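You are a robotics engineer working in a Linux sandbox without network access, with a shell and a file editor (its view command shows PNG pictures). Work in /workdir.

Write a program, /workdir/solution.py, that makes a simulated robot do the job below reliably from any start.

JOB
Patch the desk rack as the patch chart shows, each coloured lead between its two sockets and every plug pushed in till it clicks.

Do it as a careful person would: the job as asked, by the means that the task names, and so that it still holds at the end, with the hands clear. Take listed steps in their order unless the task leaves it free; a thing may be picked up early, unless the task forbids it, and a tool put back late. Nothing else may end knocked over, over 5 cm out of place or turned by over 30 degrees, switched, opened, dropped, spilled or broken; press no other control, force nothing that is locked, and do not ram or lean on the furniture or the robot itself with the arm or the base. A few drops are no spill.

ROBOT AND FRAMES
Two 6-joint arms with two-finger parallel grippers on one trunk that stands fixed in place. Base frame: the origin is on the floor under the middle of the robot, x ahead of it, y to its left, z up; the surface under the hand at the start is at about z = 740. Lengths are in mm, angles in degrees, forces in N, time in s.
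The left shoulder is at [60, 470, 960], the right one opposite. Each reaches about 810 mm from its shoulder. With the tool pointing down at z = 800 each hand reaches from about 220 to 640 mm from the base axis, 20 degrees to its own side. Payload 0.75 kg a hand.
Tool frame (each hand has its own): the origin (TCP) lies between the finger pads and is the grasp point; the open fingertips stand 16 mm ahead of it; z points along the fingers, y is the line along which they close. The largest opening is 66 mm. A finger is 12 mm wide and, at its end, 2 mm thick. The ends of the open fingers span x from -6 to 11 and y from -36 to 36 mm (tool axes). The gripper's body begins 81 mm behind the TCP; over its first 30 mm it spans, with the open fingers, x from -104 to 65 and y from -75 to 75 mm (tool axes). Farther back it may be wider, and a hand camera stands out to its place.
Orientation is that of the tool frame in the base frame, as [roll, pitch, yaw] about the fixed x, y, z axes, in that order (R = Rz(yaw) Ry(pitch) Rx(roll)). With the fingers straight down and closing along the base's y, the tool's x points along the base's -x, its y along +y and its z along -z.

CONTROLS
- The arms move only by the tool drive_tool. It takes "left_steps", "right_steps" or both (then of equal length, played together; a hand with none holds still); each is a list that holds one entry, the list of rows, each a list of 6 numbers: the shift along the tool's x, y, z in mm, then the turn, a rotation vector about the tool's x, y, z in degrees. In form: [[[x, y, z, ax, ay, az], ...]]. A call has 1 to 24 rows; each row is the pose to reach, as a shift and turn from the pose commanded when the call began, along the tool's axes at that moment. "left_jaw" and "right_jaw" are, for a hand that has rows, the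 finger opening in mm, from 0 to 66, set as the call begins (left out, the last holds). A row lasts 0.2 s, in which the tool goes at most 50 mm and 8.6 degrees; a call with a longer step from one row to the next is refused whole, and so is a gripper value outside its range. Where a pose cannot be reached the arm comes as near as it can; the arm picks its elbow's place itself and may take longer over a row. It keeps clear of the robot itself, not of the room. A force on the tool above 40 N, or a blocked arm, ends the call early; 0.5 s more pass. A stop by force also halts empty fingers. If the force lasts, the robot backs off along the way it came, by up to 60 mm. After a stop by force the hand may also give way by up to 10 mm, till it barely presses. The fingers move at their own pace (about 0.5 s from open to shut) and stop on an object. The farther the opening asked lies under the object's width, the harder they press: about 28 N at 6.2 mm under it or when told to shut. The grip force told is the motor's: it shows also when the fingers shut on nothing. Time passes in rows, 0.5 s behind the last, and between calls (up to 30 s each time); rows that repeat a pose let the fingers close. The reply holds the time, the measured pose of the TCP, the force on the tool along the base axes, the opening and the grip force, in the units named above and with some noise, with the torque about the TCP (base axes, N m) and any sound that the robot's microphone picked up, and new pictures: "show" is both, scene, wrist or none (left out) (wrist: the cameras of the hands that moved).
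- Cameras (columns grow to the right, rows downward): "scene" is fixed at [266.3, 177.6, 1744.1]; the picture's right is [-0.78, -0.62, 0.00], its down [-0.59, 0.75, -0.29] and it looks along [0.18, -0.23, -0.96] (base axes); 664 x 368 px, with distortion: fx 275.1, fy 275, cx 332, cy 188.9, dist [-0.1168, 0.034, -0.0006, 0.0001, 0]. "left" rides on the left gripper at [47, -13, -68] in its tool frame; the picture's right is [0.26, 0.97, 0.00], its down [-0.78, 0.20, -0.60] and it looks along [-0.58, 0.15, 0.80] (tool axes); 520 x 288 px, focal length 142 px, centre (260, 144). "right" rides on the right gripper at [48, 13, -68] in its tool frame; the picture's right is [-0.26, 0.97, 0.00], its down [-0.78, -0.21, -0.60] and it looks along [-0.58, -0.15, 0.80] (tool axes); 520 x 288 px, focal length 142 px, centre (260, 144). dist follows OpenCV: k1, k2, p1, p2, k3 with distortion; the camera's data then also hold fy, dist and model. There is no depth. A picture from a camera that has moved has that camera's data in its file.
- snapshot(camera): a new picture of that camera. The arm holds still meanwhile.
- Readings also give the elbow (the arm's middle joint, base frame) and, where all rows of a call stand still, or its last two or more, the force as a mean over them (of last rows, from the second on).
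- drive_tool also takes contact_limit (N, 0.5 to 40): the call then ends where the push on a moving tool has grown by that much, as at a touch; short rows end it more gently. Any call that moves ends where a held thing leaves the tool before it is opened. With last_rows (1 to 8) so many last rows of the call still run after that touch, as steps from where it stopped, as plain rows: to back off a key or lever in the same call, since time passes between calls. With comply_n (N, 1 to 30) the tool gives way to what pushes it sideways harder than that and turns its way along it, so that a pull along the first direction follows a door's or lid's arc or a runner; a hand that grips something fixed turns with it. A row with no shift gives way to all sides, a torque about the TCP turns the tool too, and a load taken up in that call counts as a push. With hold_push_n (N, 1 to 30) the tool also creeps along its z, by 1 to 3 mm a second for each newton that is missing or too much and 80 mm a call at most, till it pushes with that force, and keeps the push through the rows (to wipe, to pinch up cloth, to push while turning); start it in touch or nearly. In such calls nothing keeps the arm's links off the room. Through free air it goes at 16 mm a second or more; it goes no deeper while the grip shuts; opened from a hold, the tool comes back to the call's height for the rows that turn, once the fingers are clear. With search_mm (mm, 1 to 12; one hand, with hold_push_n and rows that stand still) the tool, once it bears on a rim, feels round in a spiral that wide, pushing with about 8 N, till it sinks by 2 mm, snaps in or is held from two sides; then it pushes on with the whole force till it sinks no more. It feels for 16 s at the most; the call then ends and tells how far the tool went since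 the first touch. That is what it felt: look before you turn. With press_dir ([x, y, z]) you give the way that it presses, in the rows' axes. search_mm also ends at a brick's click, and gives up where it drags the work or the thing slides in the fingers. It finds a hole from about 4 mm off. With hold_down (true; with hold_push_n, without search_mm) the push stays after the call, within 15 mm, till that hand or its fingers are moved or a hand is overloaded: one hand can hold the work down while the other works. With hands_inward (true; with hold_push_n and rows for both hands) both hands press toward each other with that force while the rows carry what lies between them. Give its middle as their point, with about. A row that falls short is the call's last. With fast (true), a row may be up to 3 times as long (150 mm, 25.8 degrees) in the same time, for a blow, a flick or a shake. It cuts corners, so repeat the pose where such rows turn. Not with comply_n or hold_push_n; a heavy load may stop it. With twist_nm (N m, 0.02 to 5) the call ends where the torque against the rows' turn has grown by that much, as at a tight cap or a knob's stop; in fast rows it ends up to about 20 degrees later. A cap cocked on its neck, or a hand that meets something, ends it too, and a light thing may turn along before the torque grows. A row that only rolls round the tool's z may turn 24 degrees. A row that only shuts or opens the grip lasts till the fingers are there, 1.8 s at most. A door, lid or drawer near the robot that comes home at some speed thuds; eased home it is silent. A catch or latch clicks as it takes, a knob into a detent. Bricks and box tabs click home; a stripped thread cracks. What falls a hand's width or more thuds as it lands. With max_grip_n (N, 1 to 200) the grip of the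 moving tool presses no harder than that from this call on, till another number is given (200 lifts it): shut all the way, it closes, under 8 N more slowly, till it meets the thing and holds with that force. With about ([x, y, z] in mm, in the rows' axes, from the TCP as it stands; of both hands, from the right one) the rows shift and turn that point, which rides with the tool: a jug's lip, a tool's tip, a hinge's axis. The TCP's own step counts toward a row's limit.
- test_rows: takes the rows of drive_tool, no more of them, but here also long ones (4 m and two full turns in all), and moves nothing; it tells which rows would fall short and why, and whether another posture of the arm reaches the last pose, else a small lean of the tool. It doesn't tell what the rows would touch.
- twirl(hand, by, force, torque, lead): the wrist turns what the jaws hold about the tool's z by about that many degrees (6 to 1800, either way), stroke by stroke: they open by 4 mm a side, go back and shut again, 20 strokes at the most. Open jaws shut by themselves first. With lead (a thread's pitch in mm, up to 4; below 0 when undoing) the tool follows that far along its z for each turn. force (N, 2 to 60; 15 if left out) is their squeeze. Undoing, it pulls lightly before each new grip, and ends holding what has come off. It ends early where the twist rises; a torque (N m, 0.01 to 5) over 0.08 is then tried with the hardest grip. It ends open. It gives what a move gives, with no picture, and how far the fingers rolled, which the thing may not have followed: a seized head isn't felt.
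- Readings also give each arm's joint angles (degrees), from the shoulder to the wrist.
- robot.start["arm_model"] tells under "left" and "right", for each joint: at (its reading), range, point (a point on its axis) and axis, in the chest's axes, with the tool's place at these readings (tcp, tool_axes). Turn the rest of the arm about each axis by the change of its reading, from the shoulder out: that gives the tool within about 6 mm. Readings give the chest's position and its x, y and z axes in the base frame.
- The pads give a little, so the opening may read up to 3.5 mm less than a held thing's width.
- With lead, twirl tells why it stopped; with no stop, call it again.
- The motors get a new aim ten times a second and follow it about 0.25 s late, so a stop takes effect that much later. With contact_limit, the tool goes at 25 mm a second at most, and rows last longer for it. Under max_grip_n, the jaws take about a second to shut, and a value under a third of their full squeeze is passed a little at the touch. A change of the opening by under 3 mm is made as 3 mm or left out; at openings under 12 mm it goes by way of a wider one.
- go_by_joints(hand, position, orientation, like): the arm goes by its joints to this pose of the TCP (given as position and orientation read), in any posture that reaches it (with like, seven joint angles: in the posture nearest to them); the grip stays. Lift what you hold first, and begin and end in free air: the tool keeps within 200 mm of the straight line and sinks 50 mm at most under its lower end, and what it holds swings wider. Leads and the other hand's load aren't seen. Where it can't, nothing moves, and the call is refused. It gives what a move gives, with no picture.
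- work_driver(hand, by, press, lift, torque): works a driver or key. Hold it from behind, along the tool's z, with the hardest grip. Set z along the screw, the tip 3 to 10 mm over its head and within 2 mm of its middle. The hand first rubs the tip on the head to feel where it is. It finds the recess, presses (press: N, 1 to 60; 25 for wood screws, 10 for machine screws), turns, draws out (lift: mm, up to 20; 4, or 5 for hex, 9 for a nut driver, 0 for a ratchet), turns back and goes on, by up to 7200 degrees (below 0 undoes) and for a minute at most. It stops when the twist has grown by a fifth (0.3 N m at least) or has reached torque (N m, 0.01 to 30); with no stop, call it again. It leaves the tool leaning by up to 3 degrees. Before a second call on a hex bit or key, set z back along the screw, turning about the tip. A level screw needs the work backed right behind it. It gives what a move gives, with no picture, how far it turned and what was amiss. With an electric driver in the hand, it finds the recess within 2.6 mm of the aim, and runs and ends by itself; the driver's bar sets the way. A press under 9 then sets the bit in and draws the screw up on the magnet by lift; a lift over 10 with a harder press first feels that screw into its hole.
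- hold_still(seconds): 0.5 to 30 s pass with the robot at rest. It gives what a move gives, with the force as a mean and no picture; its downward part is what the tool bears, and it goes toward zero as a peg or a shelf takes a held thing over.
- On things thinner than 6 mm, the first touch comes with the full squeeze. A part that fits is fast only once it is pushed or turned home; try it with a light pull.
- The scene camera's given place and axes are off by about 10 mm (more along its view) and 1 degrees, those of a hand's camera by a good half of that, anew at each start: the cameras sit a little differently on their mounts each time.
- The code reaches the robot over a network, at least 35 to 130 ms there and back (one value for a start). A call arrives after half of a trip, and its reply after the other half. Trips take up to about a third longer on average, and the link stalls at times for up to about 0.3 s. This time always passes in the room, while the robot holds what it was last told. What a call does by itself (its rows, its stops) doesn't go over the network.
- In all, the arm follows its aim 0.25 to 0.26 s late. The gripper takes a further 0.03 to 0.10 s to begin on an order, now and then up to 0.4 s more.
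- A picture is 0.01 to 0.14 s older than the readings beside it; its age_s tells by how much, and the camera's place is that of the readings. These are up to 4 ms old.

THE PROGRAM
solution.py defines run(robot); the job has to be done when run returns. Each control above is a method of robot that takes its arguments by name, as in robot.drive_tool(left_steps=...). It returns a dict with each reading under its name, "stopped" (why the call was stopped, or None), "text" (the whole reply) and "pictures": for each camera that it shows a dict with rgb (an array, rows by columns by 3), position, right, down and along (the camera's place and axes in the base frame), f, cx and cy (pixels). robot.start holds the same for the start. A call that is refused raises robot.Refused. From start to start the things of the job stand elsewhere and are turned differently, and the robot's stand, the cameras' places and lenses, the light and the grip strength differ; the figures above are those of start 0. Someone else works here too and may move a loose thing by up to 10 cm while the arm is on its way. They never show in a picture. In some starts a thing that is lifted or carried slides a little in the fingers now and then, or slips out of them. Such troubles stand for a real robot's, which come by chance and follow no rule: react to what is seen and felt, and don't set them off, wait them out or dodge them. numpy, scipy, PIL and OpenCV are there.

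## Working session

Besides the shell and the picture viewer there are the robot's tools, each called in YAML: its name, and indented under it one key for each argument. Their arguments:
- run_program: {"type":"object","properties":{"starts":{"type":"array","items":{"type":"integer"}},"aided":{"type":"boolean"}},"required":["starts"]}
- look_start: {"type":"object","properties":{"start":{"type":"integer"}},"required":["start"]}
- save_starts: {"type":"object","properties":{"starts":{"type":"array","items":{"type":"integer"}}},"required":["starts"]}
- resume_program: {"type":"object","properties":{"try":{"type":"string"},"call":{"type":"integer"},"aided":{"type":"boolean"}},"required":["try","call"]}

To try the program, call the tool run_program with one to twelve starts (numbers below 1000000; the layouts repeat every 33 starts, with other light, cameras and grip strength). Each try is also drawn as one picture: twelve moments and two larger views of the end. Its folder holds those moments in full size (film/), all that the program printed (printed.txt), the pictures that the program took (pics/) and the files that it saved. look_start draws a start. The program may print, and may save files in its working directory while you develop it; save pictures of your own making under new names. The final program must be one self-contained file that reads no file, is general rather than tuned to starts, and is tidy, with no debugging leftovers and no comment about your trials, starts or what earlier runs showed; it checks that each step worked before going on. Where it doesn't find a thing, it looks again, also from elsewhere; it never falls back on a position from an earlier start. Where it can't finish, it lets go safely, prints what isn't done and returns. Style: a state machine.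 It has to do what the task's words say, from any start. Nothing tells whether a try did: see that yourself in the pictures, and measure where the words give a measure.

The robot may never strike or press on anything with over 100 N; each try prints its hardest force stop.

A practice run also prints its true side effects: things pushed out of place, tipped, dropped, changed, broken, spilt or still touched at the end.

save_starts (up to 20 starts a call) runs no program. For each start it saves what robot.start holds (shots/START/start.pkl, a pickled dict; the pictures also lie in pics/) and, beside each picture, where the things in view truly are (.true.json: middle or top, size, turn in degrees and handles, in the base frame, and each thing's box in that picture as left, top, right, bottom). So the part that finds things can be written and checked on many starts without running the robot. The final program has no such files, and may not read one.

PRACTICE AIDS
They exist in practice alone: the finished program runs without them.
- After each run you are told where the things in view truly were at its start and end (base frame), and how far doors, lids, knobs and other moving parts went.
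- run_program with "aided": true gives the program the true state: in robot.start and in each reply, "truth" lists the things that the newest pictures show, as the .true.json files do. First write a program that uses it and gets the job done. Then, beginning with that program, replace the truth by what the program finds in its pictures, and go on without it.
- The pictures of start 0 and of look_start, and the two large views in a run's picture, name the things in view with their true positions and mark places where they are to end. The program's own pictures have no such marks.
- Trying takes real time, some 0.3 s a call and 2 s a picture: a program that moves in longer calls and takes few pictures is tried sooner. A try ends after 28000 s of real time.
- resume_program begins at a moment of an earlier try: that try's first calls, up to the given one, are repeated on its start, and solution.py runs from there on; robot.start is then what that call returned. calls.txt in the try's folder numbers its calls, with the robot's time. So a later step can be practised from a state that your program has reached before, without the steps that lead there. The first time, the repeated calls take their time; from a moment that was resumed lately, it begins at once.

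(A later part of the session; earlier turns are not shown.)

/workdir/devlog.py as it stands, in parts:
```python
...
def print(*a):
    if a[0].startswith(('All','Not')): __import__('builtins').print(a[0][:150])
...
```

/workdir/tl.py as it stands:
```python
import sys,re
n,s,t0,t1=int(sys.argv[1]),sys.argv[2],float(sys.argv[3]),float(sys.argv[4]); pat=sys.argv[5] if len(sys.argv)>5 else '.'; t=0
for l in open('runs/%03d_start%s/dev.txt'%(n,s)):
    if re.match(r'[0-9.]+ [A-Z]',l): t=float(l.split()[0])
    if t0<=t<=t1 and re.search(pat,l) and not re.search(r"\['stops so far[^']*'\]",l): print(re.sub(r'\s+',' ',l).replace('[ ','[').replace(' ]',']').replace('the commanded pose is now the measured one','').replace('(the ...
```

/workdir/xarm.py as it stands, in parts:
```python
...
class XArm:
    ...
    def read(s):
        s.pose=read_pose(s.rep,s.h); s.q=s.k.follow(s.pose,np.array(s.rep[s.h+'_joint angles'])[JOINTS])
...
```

```bash
cd /workdir; python od.py 024 | cut -c1-260; grep -h -E "FAIL|INTERRUPTED|COVERED|hop" runs/024_*/dev.txt | sort | uniq -c | head; grep -h cpu runs/024_*/dev.txt | tr '\n' ' '
```

```text
start40 t881 All leads are patched.
     y306~415 y264/-41~366 r144>1 r122/-64>2 b-153~28 b39/35>5 b-134/-57>9 g-336~-365 w2>6 w-77>10 g-290>11 g-371>7 y366>3 y345/50>4
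start56 t887 All leads are patched.
     y338~416 y293~366 r193>1 r159/-49>2 w-17~-55!slip@354 w31>6 b-177>9 b-107>5 y364>3 y343/51>4 w-67>10 g-302>11 g-355>7
start68 t809 All leads are patched.
     y325~415 y275~366 r183>1 r147/-50>2 b-158!slip@323 b-159>5 b-139/-57>9 w-44>6 w-82~-105 g-316>11 g-262>7 w-104>10 y366>3 y356/51>4
start69 t935 All leads are patched.
     y295/38~416 y278~366 r200>1 r166/-40>2 w82~172 b-141>9 w34~105 b-97>5 g-300>11 g-214!slip@593 g-214/34>7 w106>6 w150/41>10 y366>3 y348/52>4
start73 t912 All leads are patched.
     y304~416 y262/-41~366 r144>1 r122/-64>2 b-153~27 b23/36>5 b-128/-56>9 w-50~-105 w-6>6 g-285~-255 g-335>11 g-247>7 w-97>10 y367>3 y347/51>4
start75 t849 All leads are patched.
     y294~416 y271~366 r122>1 r138/-50>2 w-18~-55 w41>6 b-135>9 b-95>5 g-282>11 w-63~-105!slip@591 g-258/47>7 w-107>10 y364>3 y345/51>4
start76 t832 All leads are patched.
     y308~432 y261/-37~366 r127>2 r82/-52>1 w3>6 g-261~-365 g-218>11 b-160>9 b-99>5 w-67>10 g-372>7 y366>3 y347/52>4
start78 t1063 All leads are patched.
     y345~432 y299~366 r209>1 r168/-41>2 w67~155 w21~105 b-63!in@423~-63 b-61>5 g-253~-281 g-204~-231 b-89/-38>9 g-280>11 g-231>7 w103>6 w144/36~124 w123>10 y365>3 y348/52>4
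start83 t907 All leads are patched.
     y289~432 y251/-33~366 r128>2 r92/-46>1 b-178/-33>9 b-107>5 g-310>11 g-253>7 w23~-122 w-125>6 D:w-6 w-77!home@731>10 y366>3 y350/53>4
start84 t938 All leads are patched.
     y282~416 y270~366 r159>1 r112/-65>2 w80~155 b-131>9 w30~105 b-80>5 w103~-22 w-20~-122 w139/44>6 y364>3 y354/63>4 g-324>11 g-234>7 w-123>10
start86 t787 All leads are patched.
     y321~416 y292~366 r151>1 r260/-48>2 w9>6 b-151>9 b-118>5 g-291>11 g-222>7 y366>3 y345/51>4 w-93>10
start98 t969 All leads are patched.
     w-13/-35~-55 y264~416 y221/-33~366 r183>1 r154/-49>2 w14>6 b-149~-90 b-99~41 b41/42>5 b-124/-43>9 y366>3 y346/51>4 g-303>11 w-63~-105 g-240>7 w-106>10
      1   FAIL it doesn't go in
      1   FAIL it isn't home
      1   FAIL lay_down ended early: stopped in row 8 (right hand): the held thing left the tool; the commanded pose is now the measured one
      1   FAIL lay_down ended early: stopped in row 9 (right hand): the held thing left the tool; the commanded pose is now the measured one
      1   FAIL lift ended early: stopped in row 12 (right hand): the held thing left the tool; the commanded pose is now the measured one
      1   FAIL lift ended early: stopped in row 8 (right hand): the held thing left the tool; the commanded pose is now the measured one
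      1   INTERRUPTED stopped in row 12 (right hand): the held thing left the tool; the commanded pose is now the measured one
      2   INTERRUPTED stopped in row 8 (right hand): the held thing left the tool; the commanded pose is now the measured one
      1   INTERRUPTED stopped in row 9 (right hand): the held thing left the tool; the commanded pose is now the measured one
      1   hop [  38.49  -13.19  138.03  -32.14   28.29 -130.84] [  38.33  -11.73  138.62  -32.24   28.24 -130.67]
cpu 146.225077689 cpu 133.046319309 cpu 139.396241042 cpu 144.565287814 cpu 152.56839954499998 cpu 144.570273972 cpu 138.09688693500001 cpu 179.323794119 cpu 146.919279288 cpu 157.635190827 cpu 132.392783144 cpu 174.511680107 
```

View /workdir/runs/024_start40/film.png

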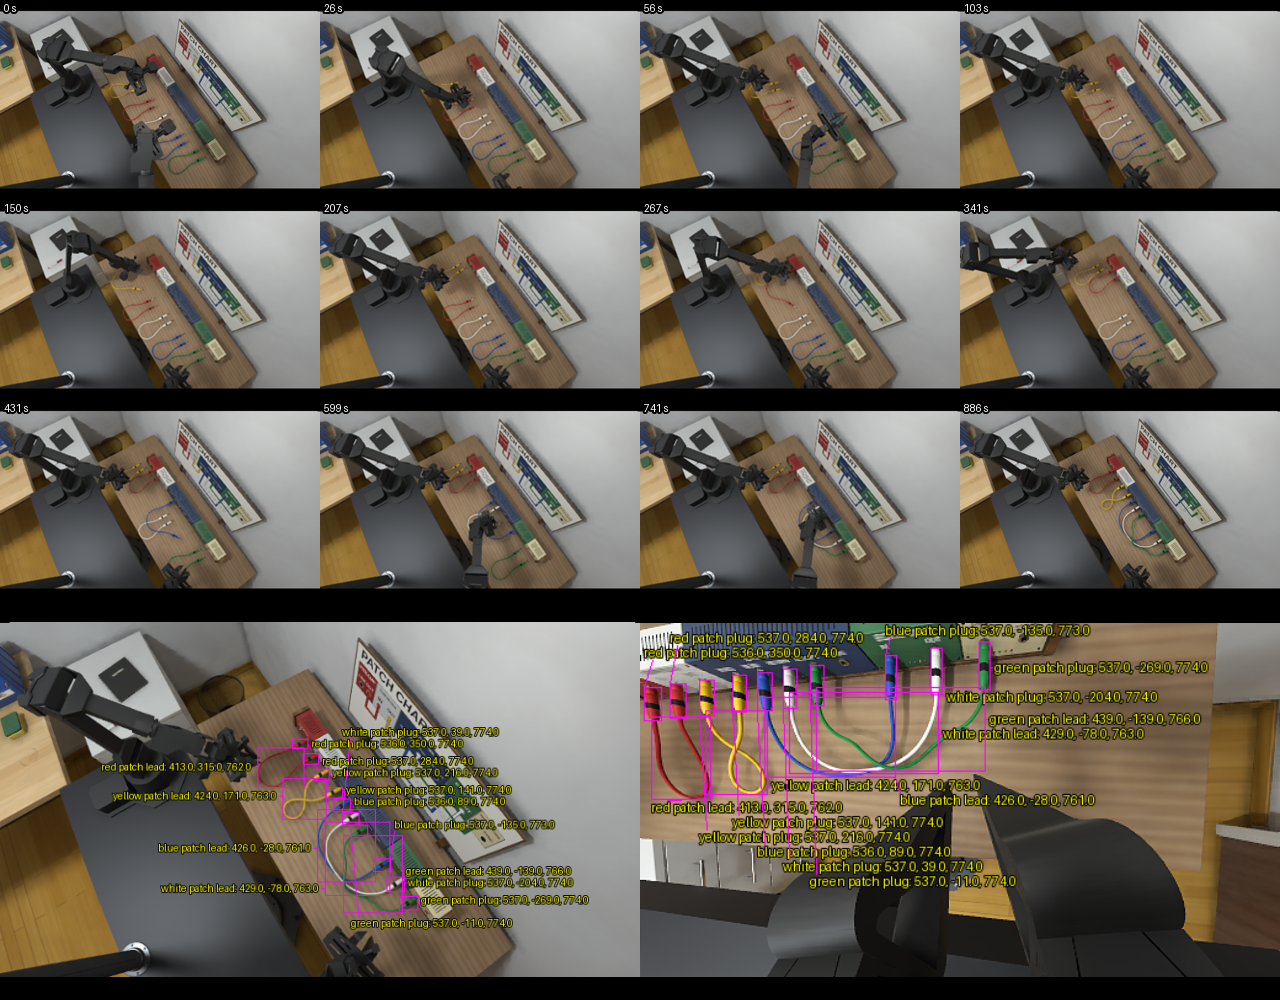

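```bash
cd /workdir; python tl.py 024 78 385 425 | cut -c1-190 | head -30; echo; python tl.py 024 83 690 765 'press|PUSH|RELEASE|REGRIP|FAIL|INSPECT|!|settle' | cut -c1-170 | head -40; python tl.py 024 83 690 735 'see' | cut -c1-190 | tail -9
```

```text
386.5 APPROACH right blue->5 cost 0.16 obs 0.00 behind 49 spot None at [-50.16 -58.91] yaw 4 
 see 69 (35, 0.64) blue like 1.49 82 tip [-50.28 -60.13 6.56] ax [3.21 -1.14] inhand [22.33 -1.38 79.04] [0.65 30.52] w 66.0 
 see 69 (35, 0.64) blue like 0.76 47 tip [-164.18 -65.88 3.95] ax [-177.12 -1.65] inhand [-78.31 -3.37 25.37] [-1.01 -152.27] w 66.0 
396.4 GRASP right blue->5 cost 0.16 obs 0.00 behind 49 spot None at [-50.28 -60.13] yaw 3 
 see 70 (7, 0.59) blue like 1.39 78 tip [-50.16 -60.02 6.67] ax [3.13 -0.88] inhand [37.28 -0.31 48.8] [0.19 30.99] w 23.5 
 see 70 (7, 0.59) blue like 0.68 48 tip [-164.16 -65.89 6.21] ax [-177.08 -0.62] inhand [-61.69 -1.06 -8.06] [-0.41 -150.51] w 23.5 
 see 71 (0, 0.0) blue like 1.37 77 tip [-49.83 -59.98 6.8] ax [3.2 -1.19] inhand [45.2 -0.49 36.29] [-0.02 31.15] w 23.8 
404.6 LIFT 
 way_up [0 0 0] bite 6.6 
 see 72 (49, 0.59) blue like 0.74 60 tip [-50.3 -60.94 55.52] ax [3.52 1.83] inhand [45.39 -0.79 36.2] [-0.67 29.83] w 12.5 
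407.7 CARRY 
411.3 ENTER 
 see 73 (48, 0.44) blue like 0.70 56 tip [-24.68 47.69 31.87] ax [-0.04 -0.3] inhand [45.41 -0.61 36.19] [-0.65 29.9] w 12.5 
 see 74 (47, 0.43) blue like 0.71 56 tip [-14.5 49.24 31.77] ax [-0.09 -0.79] inhand [45.31 -0.57 36.31] [-0.68 30.39] w 12.5 
 see 75 (50, 0.43) blue like 0.70 56 tip [-6.07 49. 33.85] ax [0.29 0.21] inhand [45.34 -0.81 36.27] [-0.91 30.25] w 12.5 
 settle 0.66 [-0.11 -0.61 0.23] q [59.15 56.9 57.14 -30.11 47.16 -100.51] 
419.3 BACK_OUT tip [1.87 1.9 -1.18] F [-8. -8. 1.6] roll 10 
422.8 ENTER 
 see 76 (37, 0.45) blue like 0.70 58 tip [-22.93 47.32 21.91] ax [-1.2 1.86] inhand [46.72 -0.63 33.63] [-0.72 27.19] w 12.5 
422.8 BACK_OUT tip [-19.78 -2.68 -11.94] F [-1.6 -3.8 -2.7] roll 10 
 FAIL it doesn't go in 

 settle 0.60 [-2.03 -0.31 -0.07] q [23.45 27.01 108.1 -3.08 37.89 -153.21] 
716.7 PUSH tip [7.12 -0.12 -1.01] F [-1.6 -0.4 -1.6] roll 0 
 press 5 [8.4 0.13 -0.93] F [-10.4 -2.1 1.6] 12.2 False 
 press 9 [12.43 -0.14 -0.29] F [-9.4 -2.4 -0.9] 12.2 False 
 press 13 [16.07 -0.38 0.46] F [-15.3 -1.5 1.7] 12.2 False 
 press 16 [19.8 -0.01 -0.31] F [-21.7 -2. 1.1] 12.2 False 
 press 18.5 [24.17 -0.14 0.62] F [-21.8 -0.9 2.2] 12.2 False 
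 press 21 [32.39 0.23 2.39] F [-20.3 -2.1 -0.4] 12.3 False 
723.8 RELEASE 
731.2 INSPECT 
 FAIL it isn't home 
734.0 REGRIP 
747.5 PUSH tip [16.75 1.01 -0.23] F [1.8 0.1 -0.1] roll -10 
 press 5 [16.86 2.43 -1.39] F [-6.6 3.3 5.6] 12.0 False 
 press 9 [17.38 2.19 -0.87] F [-12. 2.9 3.7] 12.0 False 
 press 13 [17.56 2.36 -1.25] F [-16.8 0.8 4.1] 12.0 False 
 press 16 [19.28 0.52 -0.93] F [-18.1 0.2 4.5] 12.1 False 
 press 18.5 [21.51 0.45 -0.21] F [-21.1 -2. 3.] 12.1 False 
 ! 754.6 ['heard: snap'] 
 press 21 [28.53 0.4 3.61] F [-14.5 -0.5 1.7] 12.1 True 
754.6 RELEASE 
 see 134 (14, 0.12) white like 0.67 57 tip [15.25 -245.41 39.81] ax [-2.96 4.42] inhand [27.95 0.86 43.99] [3.82 5.44] w 24.2 
 see 135 (46, 0.26) white like 1.32 81 tip [13.7 -243.38 31.94] ax [-1.79 -1.47] inhand [18.17 11.64 95.75] [2.07 31.34] w 66.0 
 see 135 (46, 0.26) white like 1.36 81 tip [13.71 -243.4 31.79] ax [-1.85 -1.51] inhand [18.09 11.68 95.88] [2.14 31.36] w 66.0 
 see 136 (42, 0.34) white like 1.05 70 tip [13.29 -244.14 33.72] ax [-2. -0.81] inhand [65.53 -0.3 116.21] [0.17 29.52] w 24.2 
 see 136 (42, 0.34) white like 1.10 71 tip [12.7 -244.08 34.19] ax [-2.1 -1.76] inhand [65.24 -0.26 115.52] [0.1 30.48] w 24.2 
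 see 137 (30, 0.36) white like 1.25 78 tip [13.18 -243.8 33.48] ax [-1.86 -1.75] inhand [67.75 0.92 69.16] [-0.26 30.56] w 24.2 
 see 137 (30, 0.36) white like 1.34 79 tip [13.09 -243.79 33.52] ax [-1.88 -1.96] inhand [67.69 0.92 69.09] [-0.28 30.77] w 24.2 
 see 138 (21, 0.29) white like 1.19 74 tip [13.58 -244.17 33.75] ax [-2. -0.49] inhand [67.74 0.44 48.35] [0.39 28.7] w 24.2 
 see 138 (21, 0.29) white like 1.25 75 tip [13.57 -244.18 33.72] ax [-2.02 -0.56] inhand [67.71 0.44 48.37] [0.39 28.77] w 24.2 
```

```bash
cd /workdir; cat src/a_geometry.py src/c_rack.py src/d_fingers.py
```

```text
from collections import Counter, defaultdict, namedtuple
from functools import lru_cache
from itertools import combinations, product
from math import copysign, exp

import cv2
import numpy as np
from scipy.optimize import least_squares, linear_sum_assignment
from scipy.spatial.transform import Rotation

X, Y, Z = np.eye(3)
HANDS = ("left", "right")


# ---------------------------------------------------------------- geometry

def rot(vector):
    """Matrix of a rotation vector in degrees."""
    return cv2.Rodrigues(np.radians(np.asarray(vector, float)))[0]


def unrot(matrix):
    """Rotation vector in degrees of a matrix."""
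    return np.degrees(Rotation.from_matrix(matrix).as_rotvec())


def unit(v):
    return v / (np.linalg.norm(v, axis=-1, keepdims=True) + 1e-12)


def wrap(angle):
    return (angle + 180.0) % 360.0 - 180.0


def heading(yaw):
    return np.array([np.cos(np.radians(yaw)), np.sin(np.radians(yaw)), 0.0])


def yaw_of(pose):
    return np.degrees(np.arctan2(pose.R[1, 0], pose.R[0, 0]))


class Pose:
    """A rigid frame: its origin p and its axes, the columns of R."""

    def __init__(self, p, R=np.eye(3)):
        self.p = np.array(p, float)
        self.R = np.array(R, float)

    def __matmul__(self, other):
        return Pose(self.p + self.R @ other.p, self.R @ other.R)

    def __call__(self, points):
        return np.asarray(points, float) @ self.R.T + self.p

    def inv(self):
        return Pose(-self.R.T @ self.p, self.R.T)

    def moved(self, step):
        """Shifted by step[:3] and turned about its origin by step[3:]."""
        return Pose(self.p + step[:3], rot(step[3:]) @ self.R)

    def shifted(self, shift):
        return Pose(self.p + shift, self.R)

    def minus(self, other):
        """The step that moves the other pose onto this one."""
        return np.r_[self.p - other.p, unrot(self.R @ other.R.T)]


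def robust_fit(residual, start, scale, prior, rounds=6):
    """Gauss-Newton with Cauchy weights and a Gaussian prior round zero (spreads or a covariance).

    Returns the parameters, their covariance and the residuals."""
    x = np.array(start, float)
    pull = np.linalg.inv(prior if np.ndim(prior) == 2 else np.diag(np.square(prior)))
    r = residual(x)
    jacobian = np.stack([(residual(x + 0.01 * e) - r) / 0.01 for e in np.eye(len(x))], 1)
    for k in range(rounds):
        weight = 1.0 / (1.0 + (r / (scale * max(1.0, 4.0 - k))) ** 2)
        normal = jacobian.T @ (jacobian * weight[:, None]) + pull
        x -= np.linalg.solve(normal, jacobian.T @ (weight * r) + pull @ x)
        r = residual(x)
    return x, np.linalg.inv(normal), r


def best_of_swarm(score, spread, rounds=9, size=400):
    """Cross-entropy search round zero; score takes a batch of parameter rows."""
    rng = np.random.default_rng(0)
    spread = np.asarray(spread, float)
    mean, root = np.zeros(len(spread)), np.diag(spread)
    for k in range(rounds):
        swarm = mean + rng.normal(size=(size * (4 if k == 0 else 1), len(spread))) @ root.T
        swarm[0] = mean
        values = score(swarm)
        elite = swarm[np.argsort(-values)[:size // 10]]
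        offsets = elite - mean
        mean = elite.mean(0)
        root = np.linalg.cholesky(0.5 * offsets.T @ offsets / len(elite)
                                  + 0.7 * np.cov(elite.T) + np.diag(0.004 * spread) ** 2)
    return mean, float(score(mean[None])[0])



# ---------------------------------------------------------------- the rack
# Desk frame: origin on the desk under the middle of the rack's face, x into the rack, y to the left.

RACK_TOP, RACK_DEPTH, DESK_FRONT = 69.6, 58.9, -300.0
SEAMS = np.array([391.2, 278.7, 142.15, -142.15, -278.7, -391.2])
MODULES = (("red", 335.3, 10), ("white", 210.3, 13), ("blue", 0.0, 31), ("green", -210.3, 13), ("cream", -335.3, 10))
SOCKETS = np.array([(-3.15, y, 33.85) for y in (360.2, 310.4, 244.45, 176.15, 100, 50, 0,
                                                -50, -100, -176.15, -244.45, -310.4, -360.2)])

# Kinds of marks. Two probes lie across a mark, inside and outside it (mm); its inside may be known to be dark;
# it is used from a least scale on (pixels per mm), with a worth in the search and a weight in the fit.
OUTLINE, SILL, SEAM, VENT, VENT_END, SCREW, LAMP, RIM, NUT = range(9)
INSIDE, OUTSIDE, DARK, LEAST, WORTH, WEIGHT = np.array([
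    (-1.5, 1.5, 0, 0.1, 1.0, 0.75),
    (-1.5, 1.5, 1, 0.1, 1.0, 0.6),
    (-2.5, 2.5, 0, 0.2, 2.0, 0.5),
    (0.0, 3.0, 1, 0.55, 0.0, 1.0),
    (-1.5, 1.5, 1, 0.5, 0.0, 0.65),
    (0.0, 3.5, 1, 0.4, 2.0, 0.9),
    (0.0, 3.5, 0, 0.4, 1.0, 0.0),
    (-1.8, 1.7, 1, 0.45, 6.0, 0.9),
    (-2.3, 2.7, 0, 0.2, 3.0, 0.0)]).T


def rack_marks():
    """Points on the rack's marks: place, direction along and across the edge, kind, and the mark they belong to."""
    rows = []

    def add(points, along, across, kind):
        mark = rows[-1][-1] + 1 if rows else 0
        rows.extend([*point, *a, *b, kind, mark] for point, a, b in zip(*np.broadcast_arrays(points, along, across)))

    def add_ring(centre, radius, count, kind):
        outward = np.array([rot(360 / count * k * X) @ Y for k in range(count)])
        add(centre + radius * outward, np.cross(X, outward), outward, kind)

    for (_, centre, slots), left, right in zip(MODULES, SEAMS, SEAMS[1:]):
        for ys in np.linspace(left - 8, right + 8, slots // 4 * 5).reshape(-1, 5):
            add([(-0.65, y, RACK_TOP) for y in ys], Y, X, OUTLINE)
            add([(RACK_DEPTH, y, RACK_TOP) for y in ys], Y, X, OUTLINE)
            add([(0, y, 6) for y in ys], Y, X + Z, OUTLINE)
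            add([(-2.1, y, 0) for y in ys], Y, -X - Z, SILL)
        vents = centre + (np.arange(slots) - (slots - 1) / 2) * 8.01
        add([(x, y, RACK_TOP) for y in vents for x in (18, 30, 42)], X, Y, VENT)
        add([(11.9, y, RACK_TOP) for y in vents], Y, -X, VENT_END)
        add([(47.9, y, RACK_TOP) for y in vents], Y, X, VENT_END)
        for y in (left - 6.9, right + 6.9):
            for z in (11.4, 63.9):
                add_ring((-0.5, y, z), 0, 4, SCREW)
        for y in (-12, -4, 4, 12):
            add_ring((-0.7, centre + y, 13.8), 0, 4, LAMP)
    for y in SEAMS[1:-1]:
        for half in (0, 30):
            add([(x + half, y, RACK_TOP) for x in np.linspace(5, 25, 4)], X, Y, SEAM)
            add([(0, y, z + half) for z in np.linspace(13, 33, 4)], Z, Y, SEAM)
    for socket in SOCKETS:
        add_ring(socket, 3.43, 12, RIM)
        add_ring(socket * [0.5, 1, 1], 7.5, 8, NUT)
    rows = np.array(rows)
    return rows[:, :3], rows[:, 3:6], rows[:, 6:9], rows[:, 9].astype(int), rows[:, 10].astype(int)


RACK_MARKS = rack_marks()


def search_rack(picture, desk_z):
    """Where in the base frame the rack's colours show best in a picture of the whole desk."""
    rows = []
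    for (paint, _, _), left, right in zip(MODULES, SEAMS, SEAMS[1:]):
        for y in np.arange(right + 6, left - 5, 16):
            rows += [(x, y, RACK_TOP, PAINT[paint]) for x in (5, 55)]
            rows += [(-15, y, 0, PAINT["wood"]), (RACK_DEPTH + 10, y, RACK_TOP, PAINT["wood"])]
    rows = np.array(rows)
    origins = np.array([(x, y, desk_z) for x in np.arange(380, 720, 6.0) for y in np.arange(-280, 280, 6.0)])
    uv = picture.project(picture.pose, origins[:, None] + rows[:, :3])
    return origins[np.argmax((picture.paint_at(rows[:, 3].astype(int), uv) * picture.free(uv, 0)).sum(1))]


def mark_pixels(picture, camera):
    """For each point of the marks: its pixel, its normal, its scale across the edge, and whether it can be made out."""
    points, along, across, kind, _ = RACK_MARKS
    uv = picture.project(camera, points)
    tangent = picture.project(camera, points + along) - uv
    sideways = picture.project(camera, points + across) - uv
    normal = np.where((kind == VENT_END)[:, None], unit(sideways), unit(tangent)[:, ::-1] * [1, -1])
    scale = (normal * sideways).sum(1)
    clear = (np.abs(scale) > LEAST[kind]) & ((kind != VENT_END) | (np.linalg.norm(tangent, axis=1) > 0.8))
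    clear &= (points[:, 0] < 1) | (camera.p[2] > RACK_TOP + 10)
    return uv, normal * np.sign(scale)[:, None], np.abs(scale), clear


def lock_on_rack(picture, prior, cover, reach=22):
    """The step from a prior camera pose at which most marks show where they should, their worth and its share."""
    points, _, _, kind, mark = RACK_MARKS
    uv, normal, scale, clear = mark_pixels(picture, prior)
    index = np.flatnonzero(clear & (WORTH[kind] > 0) & (np.abs(uv - picture.centre) < picture.size / 2 + 10).all(1))
    index = index[np.bincount(mark[index], minlength=mark[-1] + 1)[mark[index]] > 1]
    if len(index) < 20:
        return np.zeros(6), 0.0, 0.0
    image = np.log(cv2.GaussianBlur(picture.rgb, (0, 0), 0.7) + 15.0)
    image[picture.blocked > 0] = np.nan
    border = reach + 30
    image = np.pad(image, ((border, border), (border, border), (0, 0)), constant_values=np.nan)
    windows = np.lib.stride_tricks.sliding_window_view(image, (2 * reach + 1,) * 2, axis=(0, 1))

    def probe(offset):
        pixels = np.sign(offset[kind]) * np.clip(np.abs(offset[kind]) * scale, 2.4 * np.abs(offset / (OUTSIDE - INSIDE))[kind], 12)
        col, row = np.rint(uv + pixels[:, None] * normal + 30)[index].astype(int).T
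        return windows[row, col]

    change = np.nan_to_num(probe(OUTSIDE) - probe(INSIDE))
    _, first, count = np.unique(mark[index], return_index=True, return_counts=True)
    kinds = kind[index[first]]
    change = np.add.reduceat(change, first) / np.bincount(mark)[mark[index[first]], None, None, None] ** 0.5
    change /= count[:, None, None, None] ** 0.5
    table = np.where(DARK[kinds, None, None] > 0, change.mean(1), np.sqrt((change ** 2).mean(1)))
    table = np.tanh(table / 0.5)
    table = ((table - table.mean((1, 2), keepdims=True)) * WORTH[kinds, None, None]).astype(np.float32)

    middles = np.add.reduceat(points[index], first) / count[:, None]
    at = picture.project(prior, middles)
    slope = np.stack([(picture.project(prior.moved(0.01 * e), middles) - at) * 100 for e in np.eye(6)], 0)
    pull, flat = np.linalg.inv(cover), slope.reshape(6, -1)

    def score(steps, tables):
        cell = np.clip(np.rint(steps @ flat).astype(np.int32) + reach + 1, 0, 2 * reach + 2)
        return tables[np.arange(len(tables)), cell[..., 1::2], cell[..., 0::2]].sum(-1)

    rng = np.random.default_rng(0)
    steps = rng.normal(size=(8000, 1, 6)) @ np.linalg.cholesky(2 * cover).T
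    for slack, keep in ((2, 60), (2, 40), (1, 30), (1, 20), (1, 12), (0, 8), (0, 4), (0, 1)):
        tables = np.array([cv2.dilate(t, np.ones((2 * slack + 1,) * 2)) for t in table])
        tables = np.pad(tables, ((0, 0), (1, 1), (1, 1)))
        values = score(steps, tables) - 0.15 * ((steps @ pull) * steps).sum(-1)
        order = np.argsort(-values.max(1))[:keep]
        best = steps[order, values.argmax(1)[order]]
        root = np.linalg.cholesky(np.linalg.inv(2 * pull + flat @ flat.T / len(middles) / (0.5 + 0.5 * slack) ** 2))
        steps = best[:, None] + (rng.normal(size=(keep, 60, 6)) * np.linspace(0, 1.2, 60)[:, None]) @ root.T
    seen = WORTH[kinds] @ picture.free(picture.project(prior.moved(best[0]), middles), 0)
    value = float(score(best[0], tables))
    return best[0], value, value / (seen + 1)


def measure_rack(picture, camera, reach):
    """Edge points of the rack found near where the camera pose expects them, with their standard errors."""
    kind, mark = RACK_MARKS[3:]
    uv, normal, _, clear = mark_pixels(picture, camera)
    index = np.flatnonzero(clear & (WEIGHT[kind] > 0) & picture.free(uv, reach + 2))
    if len(index) < 10:
        return index[:0], uv[:0], normal[:0], uv[:0, 0]
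    uv, normal, kind = uv[index], normal[index], kind[index]
    offset, strength = find_edges(picture, uv, normal, reach, INSIDE[kind] == 0, mark[index],
                                  np.where(np.isin(kind, (VENT_END, SCREW, RIM)), 0.3, 1.0),
                                  np.outer(DARK[kind], np.ones(3)))
    good = strength > 5
    return index[good], (uv + offset[:, None] * normal)[good], normal[good], (edge_spread(strength) / WEIGHT[kind])[good]


def track_rack(picture, prior, cover):
    """The camera's pose that best fits both the rack and the prior, its covariance, and how much agrees.

    A rough prior is searched from several places, since the rack looks much alike one socket farther on."""
    wide = 2 * cover + np.diag([1.5, 1.5, 1.5, 0.4, 0.4, 0.4]) ** 2
    shifts = np.array(list(product((0, -35, 35), (0, -25, 25, -50, 50), [0])))[:None if cover[1, 1] > 15 ** 2 else 1]
    (step, value, share), shift = max(((lock_on_rack(picture, prior.shifted(shift), wide), shift) for shift in shifts),
                                      key=lambda entry: entry[0][1])
    step, after = step + np.r_[shift, 0, 0, 0], cover
    for reach in (2, 1.5, 1.5):
        index, found, normal, error = measure_rack(picture, prior.moved(step), reach)
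        if len(index) < 15:
            return prior, cover, 0.0, 0.0
        points = RACK_MARKS[0][index]
        step, after, _ = robust_fit(
            lambda s: ((picture.project(prior.moved(s), points) - found) * normal).sum(1) / (2 * error),
            step, 0.75, cover)
    return prior.moved(step), after, value, share


# ---------------------------------------------------------------- the fingers, as the hand's camera sees them

def finger_edges(width):
    """Points on the outline of the two fingertips in the tool frame, with the outline's direction there."""
    points, along, group = [], [], []
    for side in (-1, 1):
        y = side * width / 2
        for k, (corner, way, stops) in enumerate((
                ((8.5, y, 16), (-1, 0, 0), np.linspace(2, 8, 8)),
                ((-1.2, y, 16), (-0.349, side * 0.093, -1), np.linspace(3, 36, 16)),
                ((8.5, y + side * 1.86, 16), (0.214, side * 0.406, -1), np.linspace(2, 20, 16)))):
            points += [np.array(corner) + t * np.array(way) for t in stops]
            along += [unit(np.array(way, float))] * len(stops)
            group += [3 * (side > 0) + k] * len(stops)
    return np.array(points), np.array(along), np.array(group)


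def finger_outline(picture, mount, width):
    """Pixels of the fingertips' outline, the normals that point off the fingers, and the edge each is on."""
    points, along, group = finger_edges(width)
    uv = picture.project(mount, points)
    normal = unit(picture.project(mount, points + along) - uv)[:, ::-1] * [1, -1]
    return uv, normal * np.array([1, 1, -1, -1, -1, 1])[group, None], group


def swarm_pixels(picture, camera, steps, points):
    """Pixels of the points for each of a batch of small moves of the camera."""
    turns = Rotation.from_rotvec(np.radians(steps[:, 3:])).as_matrix() @ camera.R
    return picture.pixel((points - (camera.p + steps[:, :3])[:, None]) @ turns)


def fit_mount(picture, mount, width):
    """The camera's true pose in the tool frame from a picture of the open fingers, and the share that fits."""
    points = finger_edges(width)[0]
    light = np.log(cv2.GaussianBlur(picture.rgb, (0, 0), 1.0).max(-1) + 10.0)
    light = np.clip(light, np.log(70.0), np.log(130.0))
    spread = np.array([6, 6, 6, 0.6, 0.6, 0.6])
    normal = finger_outline(picture, mount, width)[1]

    def score(steps):
        uv = swarm_pixels(picture, mount, steps, points)
        return sum(sample(light, uv + k * normal) - sample(light, uv - k * normal) for k in (1.5, 4)).mean(1)

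    step = best_of_swarm(score, spread, 12)[0]
    for reach in (3, 2, 1.5):
        uv, normal, group = finger_outline(picture, mount.moved(step), width)
        offset, strength = find_edges(picture, uv, normal, reach, group < 0, group, 0.5)
        found, error = uv + offset[:, None] * normal, edge_spread(strength)
        step, _, residual = robust_fit(
            lambda s: ((picture.project(mount.moved(s), points) - found) * normal).sum(1) / error, step, 1.5, spread)
    return mount.moved(step), float(np.mean(np.abs(residual * error) < 0.7))
```

```bash
cd /workdir; cat src/f_chart.py src/h_errors.py; sed -n 120,175p src/j_cables.py; cat build.sh
```

```text
# ---------------------------------------------------------------- the patch chart
# It stands behind the rack and draws the rack's front on a smaller scale, each socket as a dot in its lead's colour.

CHART_MIDDLE, CHART_SCALE = np.array([157.0, 0.0, 271.0]), 0.729


def chart_edges():
    """Points on the outlines of the chart's red, blue and green boxes: place, outward direction, paint and side."""
    rows = []
    for (paint, _, _), left, right in zip(MODULES[:4], CHART_SCALE * SEAMS, CHART_SCALE * SEAMS[1:]):
        if paint != "white":
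            corners = np.array([(0, left, 73.3), (0, right, 73.3), (0, right, -21.5), (0, left, -21.5)]) + CHART_MIDDLE
            for a, b, outward in zip(corners, np.roll(corners, -1, 0), (Z, -Y, -Z, Y)):
                rows += [[*point, *outward, PAINT[paint], len(rows)] for point in np.linspace(a, b, 14)[1:-1]]
    rows = np.array(rows)
    return rows[:, :3], rows[:, 3:6], rows[:, 6].astype(int), rows[:, 7].astype(int)


def find_chart(picture):
    """The camera's pose with respect to the chart, and the share of the boxes' outlines that fits it."""
    points, outward, paint, side = chart_edges()

    def score(steps):
        total = 0.0
        for margin in (-9, -3, 3, 9):
            uv = picture.project(picture.camera, points + margin * outward - steps[:, None])
            total -= np.sign(margin) * (picture.paint_at(paint, uv) * picture.free(uv, 0)).mean(1)
        return total

    step = np.r_[best_of_swarm(score, [20, 35, 30], 8, 300)[0], 0, 0, 0]
    for reach in (4, 2.5, 1.5):
        camera = picture.camera.moved(step)
        uv = picture.project(camera, points)
        normal = unit(picture.project(camera, points + np.cross(X, outward)) - uv)[:, ::-1] * [1, -1]
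        seen = picture.free(uv, reach + 2)
        if seen.sum() < 40:
            return camera, 0.0
        offset, strength = find_edges(picture, uv[seen], normal[seen], reach, side[seen] < 0, side[seen])
        found, error = uv[seen] + offset[:, None] * normal[seen], edge_spread(strength)
        step, _, residual = robust_fit(
            lambda s: ((picture.project(picture.camera.moved(s), points[seen]) - found) * normal[seen]).sum(1) / error,
            step, 1.5, [30, 50, 50, 2, 2, 2])
    return picture.camera.moved(step), float(np.mean((np.abs(residual * error) < 1) & (strength > 5)))


def read_dots(picture):
    """For each of the chart's dots that a picture shows well, the odds of each lead colour and, last, of none."""
    camera, share = find_chart(picture)
    dots = CHART_MIDDLE + CHART_SCALE * SOCKETS * Y
    paper = np.median(sample(picture.rgb, picture.project(camera, dots + 79 * Z)), 0)
    uv = picture.project(camera, dots[:, None] + np.array(list(product([0], (-2, 0, 2), (-2, 0, 2)))))
    seen = picture.free(uv, 2).all(1) & (np.linalg.norm(dots - camera.p, axis=1) < 360) & (share > 0.55)
    features = colour_features(sample(picture.rgb, uv).mean(1) / paper * 235)
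    shades = np.array([PAINTS[name][0] for name in LEAD_COLOURS + ("dark",)])
    shades = colour_features([shades + paler * (235 - shades) for paler in (0, 0.1, 0.2, 0.3)])
    cost = ((features[:, None, None] - shades) ** 2).sum(-1).min(1)
    odds = np.exp(cost.min(1, keepdims=True) - cost)
    return odds / odds.sum(1, keepdims=True) * seen[:, None]


def chart_from(odds):
    """The colour that belongs in each socket; None unless every dot is clear and every lead has two ends."""
    best, second = np.sort(odds, 1)[:, :-3:-1].T
    chart = {socket: LEAD_COLOURS[k] for socket, k in enumerate(odds.argmax(1)) if k < len(LEAD_COLOURS)}
    clear = np.all(best > second + 0.4) and set(Counter(chart.values()).values()) == {2}
    return chart if clear else None


class Errors:
    """What lies between an arm's readings and where its tool is in the desk frame: a Kalman filter.

    Its state holds the shoulder's misplacement, each joint's offset, sag and passing error, and the
    hand's misplacement on the wrist."""

    BASE, OFFSET, SAG, PASSING, HAND = slice(0, 6), slice(6, 12), slice(12, 18), slice(18, 24), slice(24, 30)
    PASSING_SPREAD = np.array([0.06, 0.06, 0.1, 0.25, 0.15, 0.15])

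    def __init__(self, kinematics, origin, spread):
        self.kinematics = kinematics
        self.origin = np.array(origin, float)
        self.state = np.zeros(30)
        self.cover = np.diag(np.r_[[spread] * 3, 0.2, 0.2, 0.2, 1, 1, 1, 3, 3, 3, 0.01, 0.3, 0.3, 0.3, 0.3, 0.3,
                                   self.PASSING_SPREAD, 1, 1, 1, 0.5, 0.5, 0.5] ** 2)
        self.last = None

    def joints(self, q, state):
        pose, axes, points = self.kinematics.chain(q)
        mass = pose([10, 0, -110])
        lever = np.cross(axes, mass - points)[:, 2] / np.array([1, 400, 300, 100, 100, 100])
        return q + state[self.OFFSET] + state[self.SAG] * lever + state[self.PASSING]

    def base(self, state):
        """The base frame's pose in the desk frame."""
        shoulder = Pose(self.kinematics.shoulder)
        return shoulder.moved(state[self.BASE]).shifted(-self.origin) @ shoulder.inv()

    def tool(self, q, state=None):
        """The tool's true pose in the desk frame at these readings."""
        state = self.state if state is None else state
        return self.base(state) @ self.kinematics.pose(self.joints(q, state)) @ Pose(0 * Z).moved(state[self.HAND])

    def arrive(self, q):
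        """Let the passing errors fade with the way the joints have come."""
        if self.last is not None:
            keep = np.ones(30)
            keep[self.PASSING] = 0.95 * np.exp(-np.linalg.norm(q - self.last) / 60.0)
            self.state *= keep
            self.cover *= np.outer(keep, keep)
            self.cover[self.PASSING, self.PASSING] += np.diag((1 - keep[self.PASSING] ** 2) * self.PASSING_SPREAD ** 2)
        self.last = np.array(q)

    def expect(self, q, mount):
        """The camera's pose, its covariance, and its slope with respect to the state."""
        camera = self.tool(q) @ mount
        slope = np.stack([(self.tool(q, self.state + 0.01 * e) @ mount).minus(camera) * 100 for e in np.eye(30)], 1)
        return camera, slope @ self.cover @ slope.T + np.diag([0.25, 0.25, 0.25, 0.08, 0.08, 0.08]) ** 2, slope

    def learn(self, expected, seen, after):
        """Take in the camera's pose and covariance as they are after looking at the rack."""
        camera, before, slope = expected
        gain = self.cover @ slope.T @ np.linalg.inv(before)
        self.state = self.state + gain @ seen.minus(camera)
        self.cover = self.cover - gain @ (before - after) @ gain.T
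    return max(marks) - min(marks)


def passed(ends, k, y):
    """The plugs that plug k passes on its way to y, in their order."""
    return sorted((j for j, end in enumerate(ends) if (end.y - ends[k].y) * (end.y - y) < 0),
                  key=lambda j: abs(ends[j].y - ends[k].y))


def exchanged(ends, upper, lower):
    """The plugs after one of them has gone across another."""
    over, under = ends[upper], ends[lower]
    if over.colour == under.colour:
        marks = {colour: 2 * over.marks[colour] - mark for colour, mark in under.marks.items()}
    else:
        marks = {**under.marks, over.colour: 2 * over.marks[under.colour] - under.marks[over.colour]}
    return [*ends[:lower], under._replace(marks=marks), *ends[lower + 1:]]


def moved(ends, k, end, carried):
    """The plugs after plug k has come to lie as end does.

    Carried, it goes over the others. If it has slid there, it undoes a crossing where it can, and else
    goes over loose plugs and under those in sockets."""
    for j in passed(ends, k, end.y):
        after = exchanged(ends, k, j)
        if not carried:
            options = [after, exchanged(ends, j, k)][::1 if ends[j].socket is None else -1]
            after = min(options, key=lambda option: sum(winding(option, end.colour, colour) for colour in ends[k].marks))
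        elif len({mate.marks.get(ends[j].colour) for mate in ends if mate.colour == end.colour}) == 1:
            after[j] = after[j]._replace(under=after[j].under | {end.colour})
        ends = after
    return [*ends[:k], end._replace(marks=ends[k].marks, under=ends[k].under), *ends[k + 1:]]


def separate_leads(colours):
    """The plugs of leads that lie side by side, out of the way."""
    return [End(colour, 1000.0 + 10 * rank + plug, 0.0, None, None,
                {other: int(colour < other) for other in colours if other != colour})
            for rank, colour in enumerate(colours) for plug in range(2)]


def followed(ends, seen):
    """The plugs as they are seen now, with the marks that they have come by; those that aren't seen come last."""
    distance = [[(new.y - old.y) ** 2 + 1e9 * (new.colour != old.colour) for old in ends] for new in seen]
    order = list(linear_sum_assignment(np.reshape(distance, (-1, len(ends))))[1])
    ends = [ends[k] for k in order] + [end._replace(socket=None) for k, end in enumerate(ends) if k not in order]
    for k in sorted(range(len(seen)), key=lambda k: -abs(seen[k].y - ends[k].y)):
        ends = moved(ends, k, seen[k], False)
    return ends


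def stirred(before, after):
    """The leads that have a plug far from where any of theirs was before."""
    return {new.colour for new in after if all(abs(new.y - old.y) > 40 for old in before if old.colour == new.colour)}
#!/bin/sh
cd /workdir
if [ "$1" = final ]; then cat src/*.py > solution.py
elif [ "$1" = script ]; then (cat src/*.py; sed '/^#SCRIPT/r script.py' devlog.py) > solution.py
else cat src/*.py devlog.py > solution.py; fi
python -c "import solution" && python -m pyflakes solution.py 2>/dev/null; wc -l solution.py
```

```bash
cd /workdir; cat src/*.py > tmp/all.py; python - <<'E'
import ast,re,collections
src=open('tmp/all.py').read(); t=ast.parse(src)
names=collections.Counter()
for n in ast.walk(t):
    if isinstance(n,ast.Name) and isinstance(n.ctx,ast.Load): names[n.id]+=1
    if isinstance(n,ast.Attribute) and isinstance(n.ctx,ast.Load): names[n.attr]+=1
for n in ast.walk(t):
    if isinstance(n,(ast.FunctionDef,ast.ClassDef)) and not names[n.name] and not n.name.startswith('__'): print('unused def',n.name)
    if isinstance(n,ast.Name) and isinstance(n.ctx,ast.Store) and not names[n.id] and n.id!='_': print('unused name',n.id,n.lineno)
    if isinstance(n,ast.Attribute) and isinstance(n.ctx,ast.Store) and not names[n.attr]: print('unused attr',n.attr)
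    if isinstance(n,(ast.Import,ast.ImportFrom)):
        for a in n.names:
            if not names[a.asname or a.name]: print('unused import',a.name)
    if isinstance(n,ast.FunctionDef):
        used={x.id for x in ast.walk(n) if isinstance(x,ast.Name) and isinstance(x.ctx,ast.Load)}
        for a in n.args.args:
            if a.arg not in used and a.arg!='self': print('unused arg',n.name,a.arg)
        for x in ast.walk(n):
            if isinstance(x,ast.Name) and isinstance(x.ctx,ast.Store) and x.id not in used and x.id!='_': print('unused local',n.name,x.id)
print(collections.Counter(min(len(l)//5*5,200) for l in src.split('\n') if len(l)>115))
print([n.name for n in ast.walk(t) if isinstance(n,ast.FunctionDef) and not ast.get_docstring(n) and len(n.body)>2])
E
grep -n -E '.{121,}' src/*.py | cut -c1-175
```

```text
unused import least_squares
unused def wrap
Counter({115: 47, 120: 25, 125: 5, 130: 3, 135: 1})
['colour_features', '__init__', 'probe', 'score', 'score', '__init__', '__init__', 'joints', '__init__', 'take', 'cost', '__init__', '__init__', 'run', 'setback', 'view_from', 'set_down']
src/b_picture.py:120:    Steps of one group share their change of colour, unless it is known. Returns the offsets in pixels and their strengths."""
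src/c_rack.py:109:        pixels = np.sign(offset[kind]) * np.clip(np.abs(offset[kind]) * scale, 2.4 * np.abs(offset / (OUTSIDE - INSIDE))[kind], 12)
src/c_rack.py:158:    return index[good], (uv + offset[:, None] * normal)[good], normal[good], (edge_spread(strength) / WEIGHT[kind])[good]
src/e_plug.py:206:    other = sum(picture.paint_at(PAINT[name], uv) * (behind > 27 if name == "white" else 1)     # bright metal looks white
src/i_arm.py:163:            path += self.route(path[-1], self.kinematics.place(self.kinematics.pose(path[-1]).p + rise * Z, path[-1]), pace)
src/j_cables.py:99:    votes = np.array([unbroken(pictures, leads[0].colour, lines[0], s) - unbroken(pictures, leads[1].colour, lines[1], t)
src/j_cables.py:148:            after = min(options, key=lambda option: sum(winding(option, end.colour, colour) for colour in ends[k].marks))
src/j_grips.py:36:    depths = [np.minimum(np.minimum(radius - np.abs(y - SOCKETS[socket, 1]), radius + SOCKETS[socket, 2] - z), x + length)
src/j_grips.py:136:    """The cost of a grip for what lies where the fingertips go, what hangs where the fingers lean, and grips that failed."""
src/j_grips.py:157:    across = clutter(pictures, plug(patch(np.r_[-78:-65:2, -49:-28:2], 3, 6)), [name for name in LEAD_COLOURS if name != colour])
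src/j_grips.py:196:        after = Pose([*(end + (distance + 50) * axis)[:2], PLUG_HEIGHT], rot(np.degrees(np.arctan2(axis[1], axis[0])) * Z))
src/j_grips.py:198:        return (arm.posture(tool.shifted(pull))[0] / 3 + sum(3 * np.exp(-((after(-55 * X)[1] - SOCKETS[s, 1]) / 30) ** 2) for s in filled)
src/k_plan.py:76:# Moves (each a plug, its socket and its parking spot), their cost, how the plugs lie after them, and the leads they patch.
src/k_plan.py:103:        return tuple(min(best_roll(arm, as_held(grip_pose(behind, 30).inv()), socket, neighbours)[0] + GRIP_PLACES[behind]
src/k_plan.py:111:        """The cost of taking a loose plug, for the plugs that are over it or close beside it, or will be in some lanes."""
src/k_plan.py:121:        """The ways that promise most, no two with a like outcome, if a lead of this colour is going to fill these lanes."""
src/k_plan.py:134:        return ends[k]._replace(y=y, half=27 * abs(heading(yaw)[1]), taking=self.taking(round(y / 20) * 20, round(yaw / 11) * 11))
src/k_plan.py:184:        """A way goes on with plug k being parked at one of some spots; its partner goes ahead where that is in the way."""
src/k_plan.py:248:                              for socket in self.open_sockets(way.ends, colour) for longer in self.seatings(way, k, socket)], 8)
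src/k_plan.py:252:        """A way goes on with a plug of two wound leads being carried back across the other lead, room being made first."""
src/k_plan.py:280:        """The plug to be moved first, its socket and, if it is only to be parked, its spot; None if nothing can be done."""
src/m_job.py:99:        camera, _, value, _ = track_rack(self.scene, self.scene.pose.shifted(-origin), np.diag([12, 12, 12, 1, 1, 1]) ** 2)
src/m_job.py:180:            self.doubtful = self.doubtful or {s for s in self.filled if s not in self.home and self.setbacks[s] < PATIENCE}
src/m_job.py:263:        arm.slide(raised, raised.shifted(way_out(arm, picture, tool, self.colour, self.plug, self.filled)), pace=6, learn=False)
src/m_job.py:274:        seen, turned = (recognise_plug(picture, way, self.colour, [3, 3, 1.5, 0.1, 2, 3]) for way in either_way(self.plug))
src/m_job.py:481:                 for x, aside, roll, cost in ((-50, 0, 10, 0), (-40, 20, 25, 1), (-65, -20, -10, 1.5), (-60, 40, 35, 2))]
src/m_job.py:495:            self.index = int(np.argmin([abs(end.y - SOCKETS[socket, 1]) + 1e4 * (end.colour != self.colour) for end in self.ends]))
```

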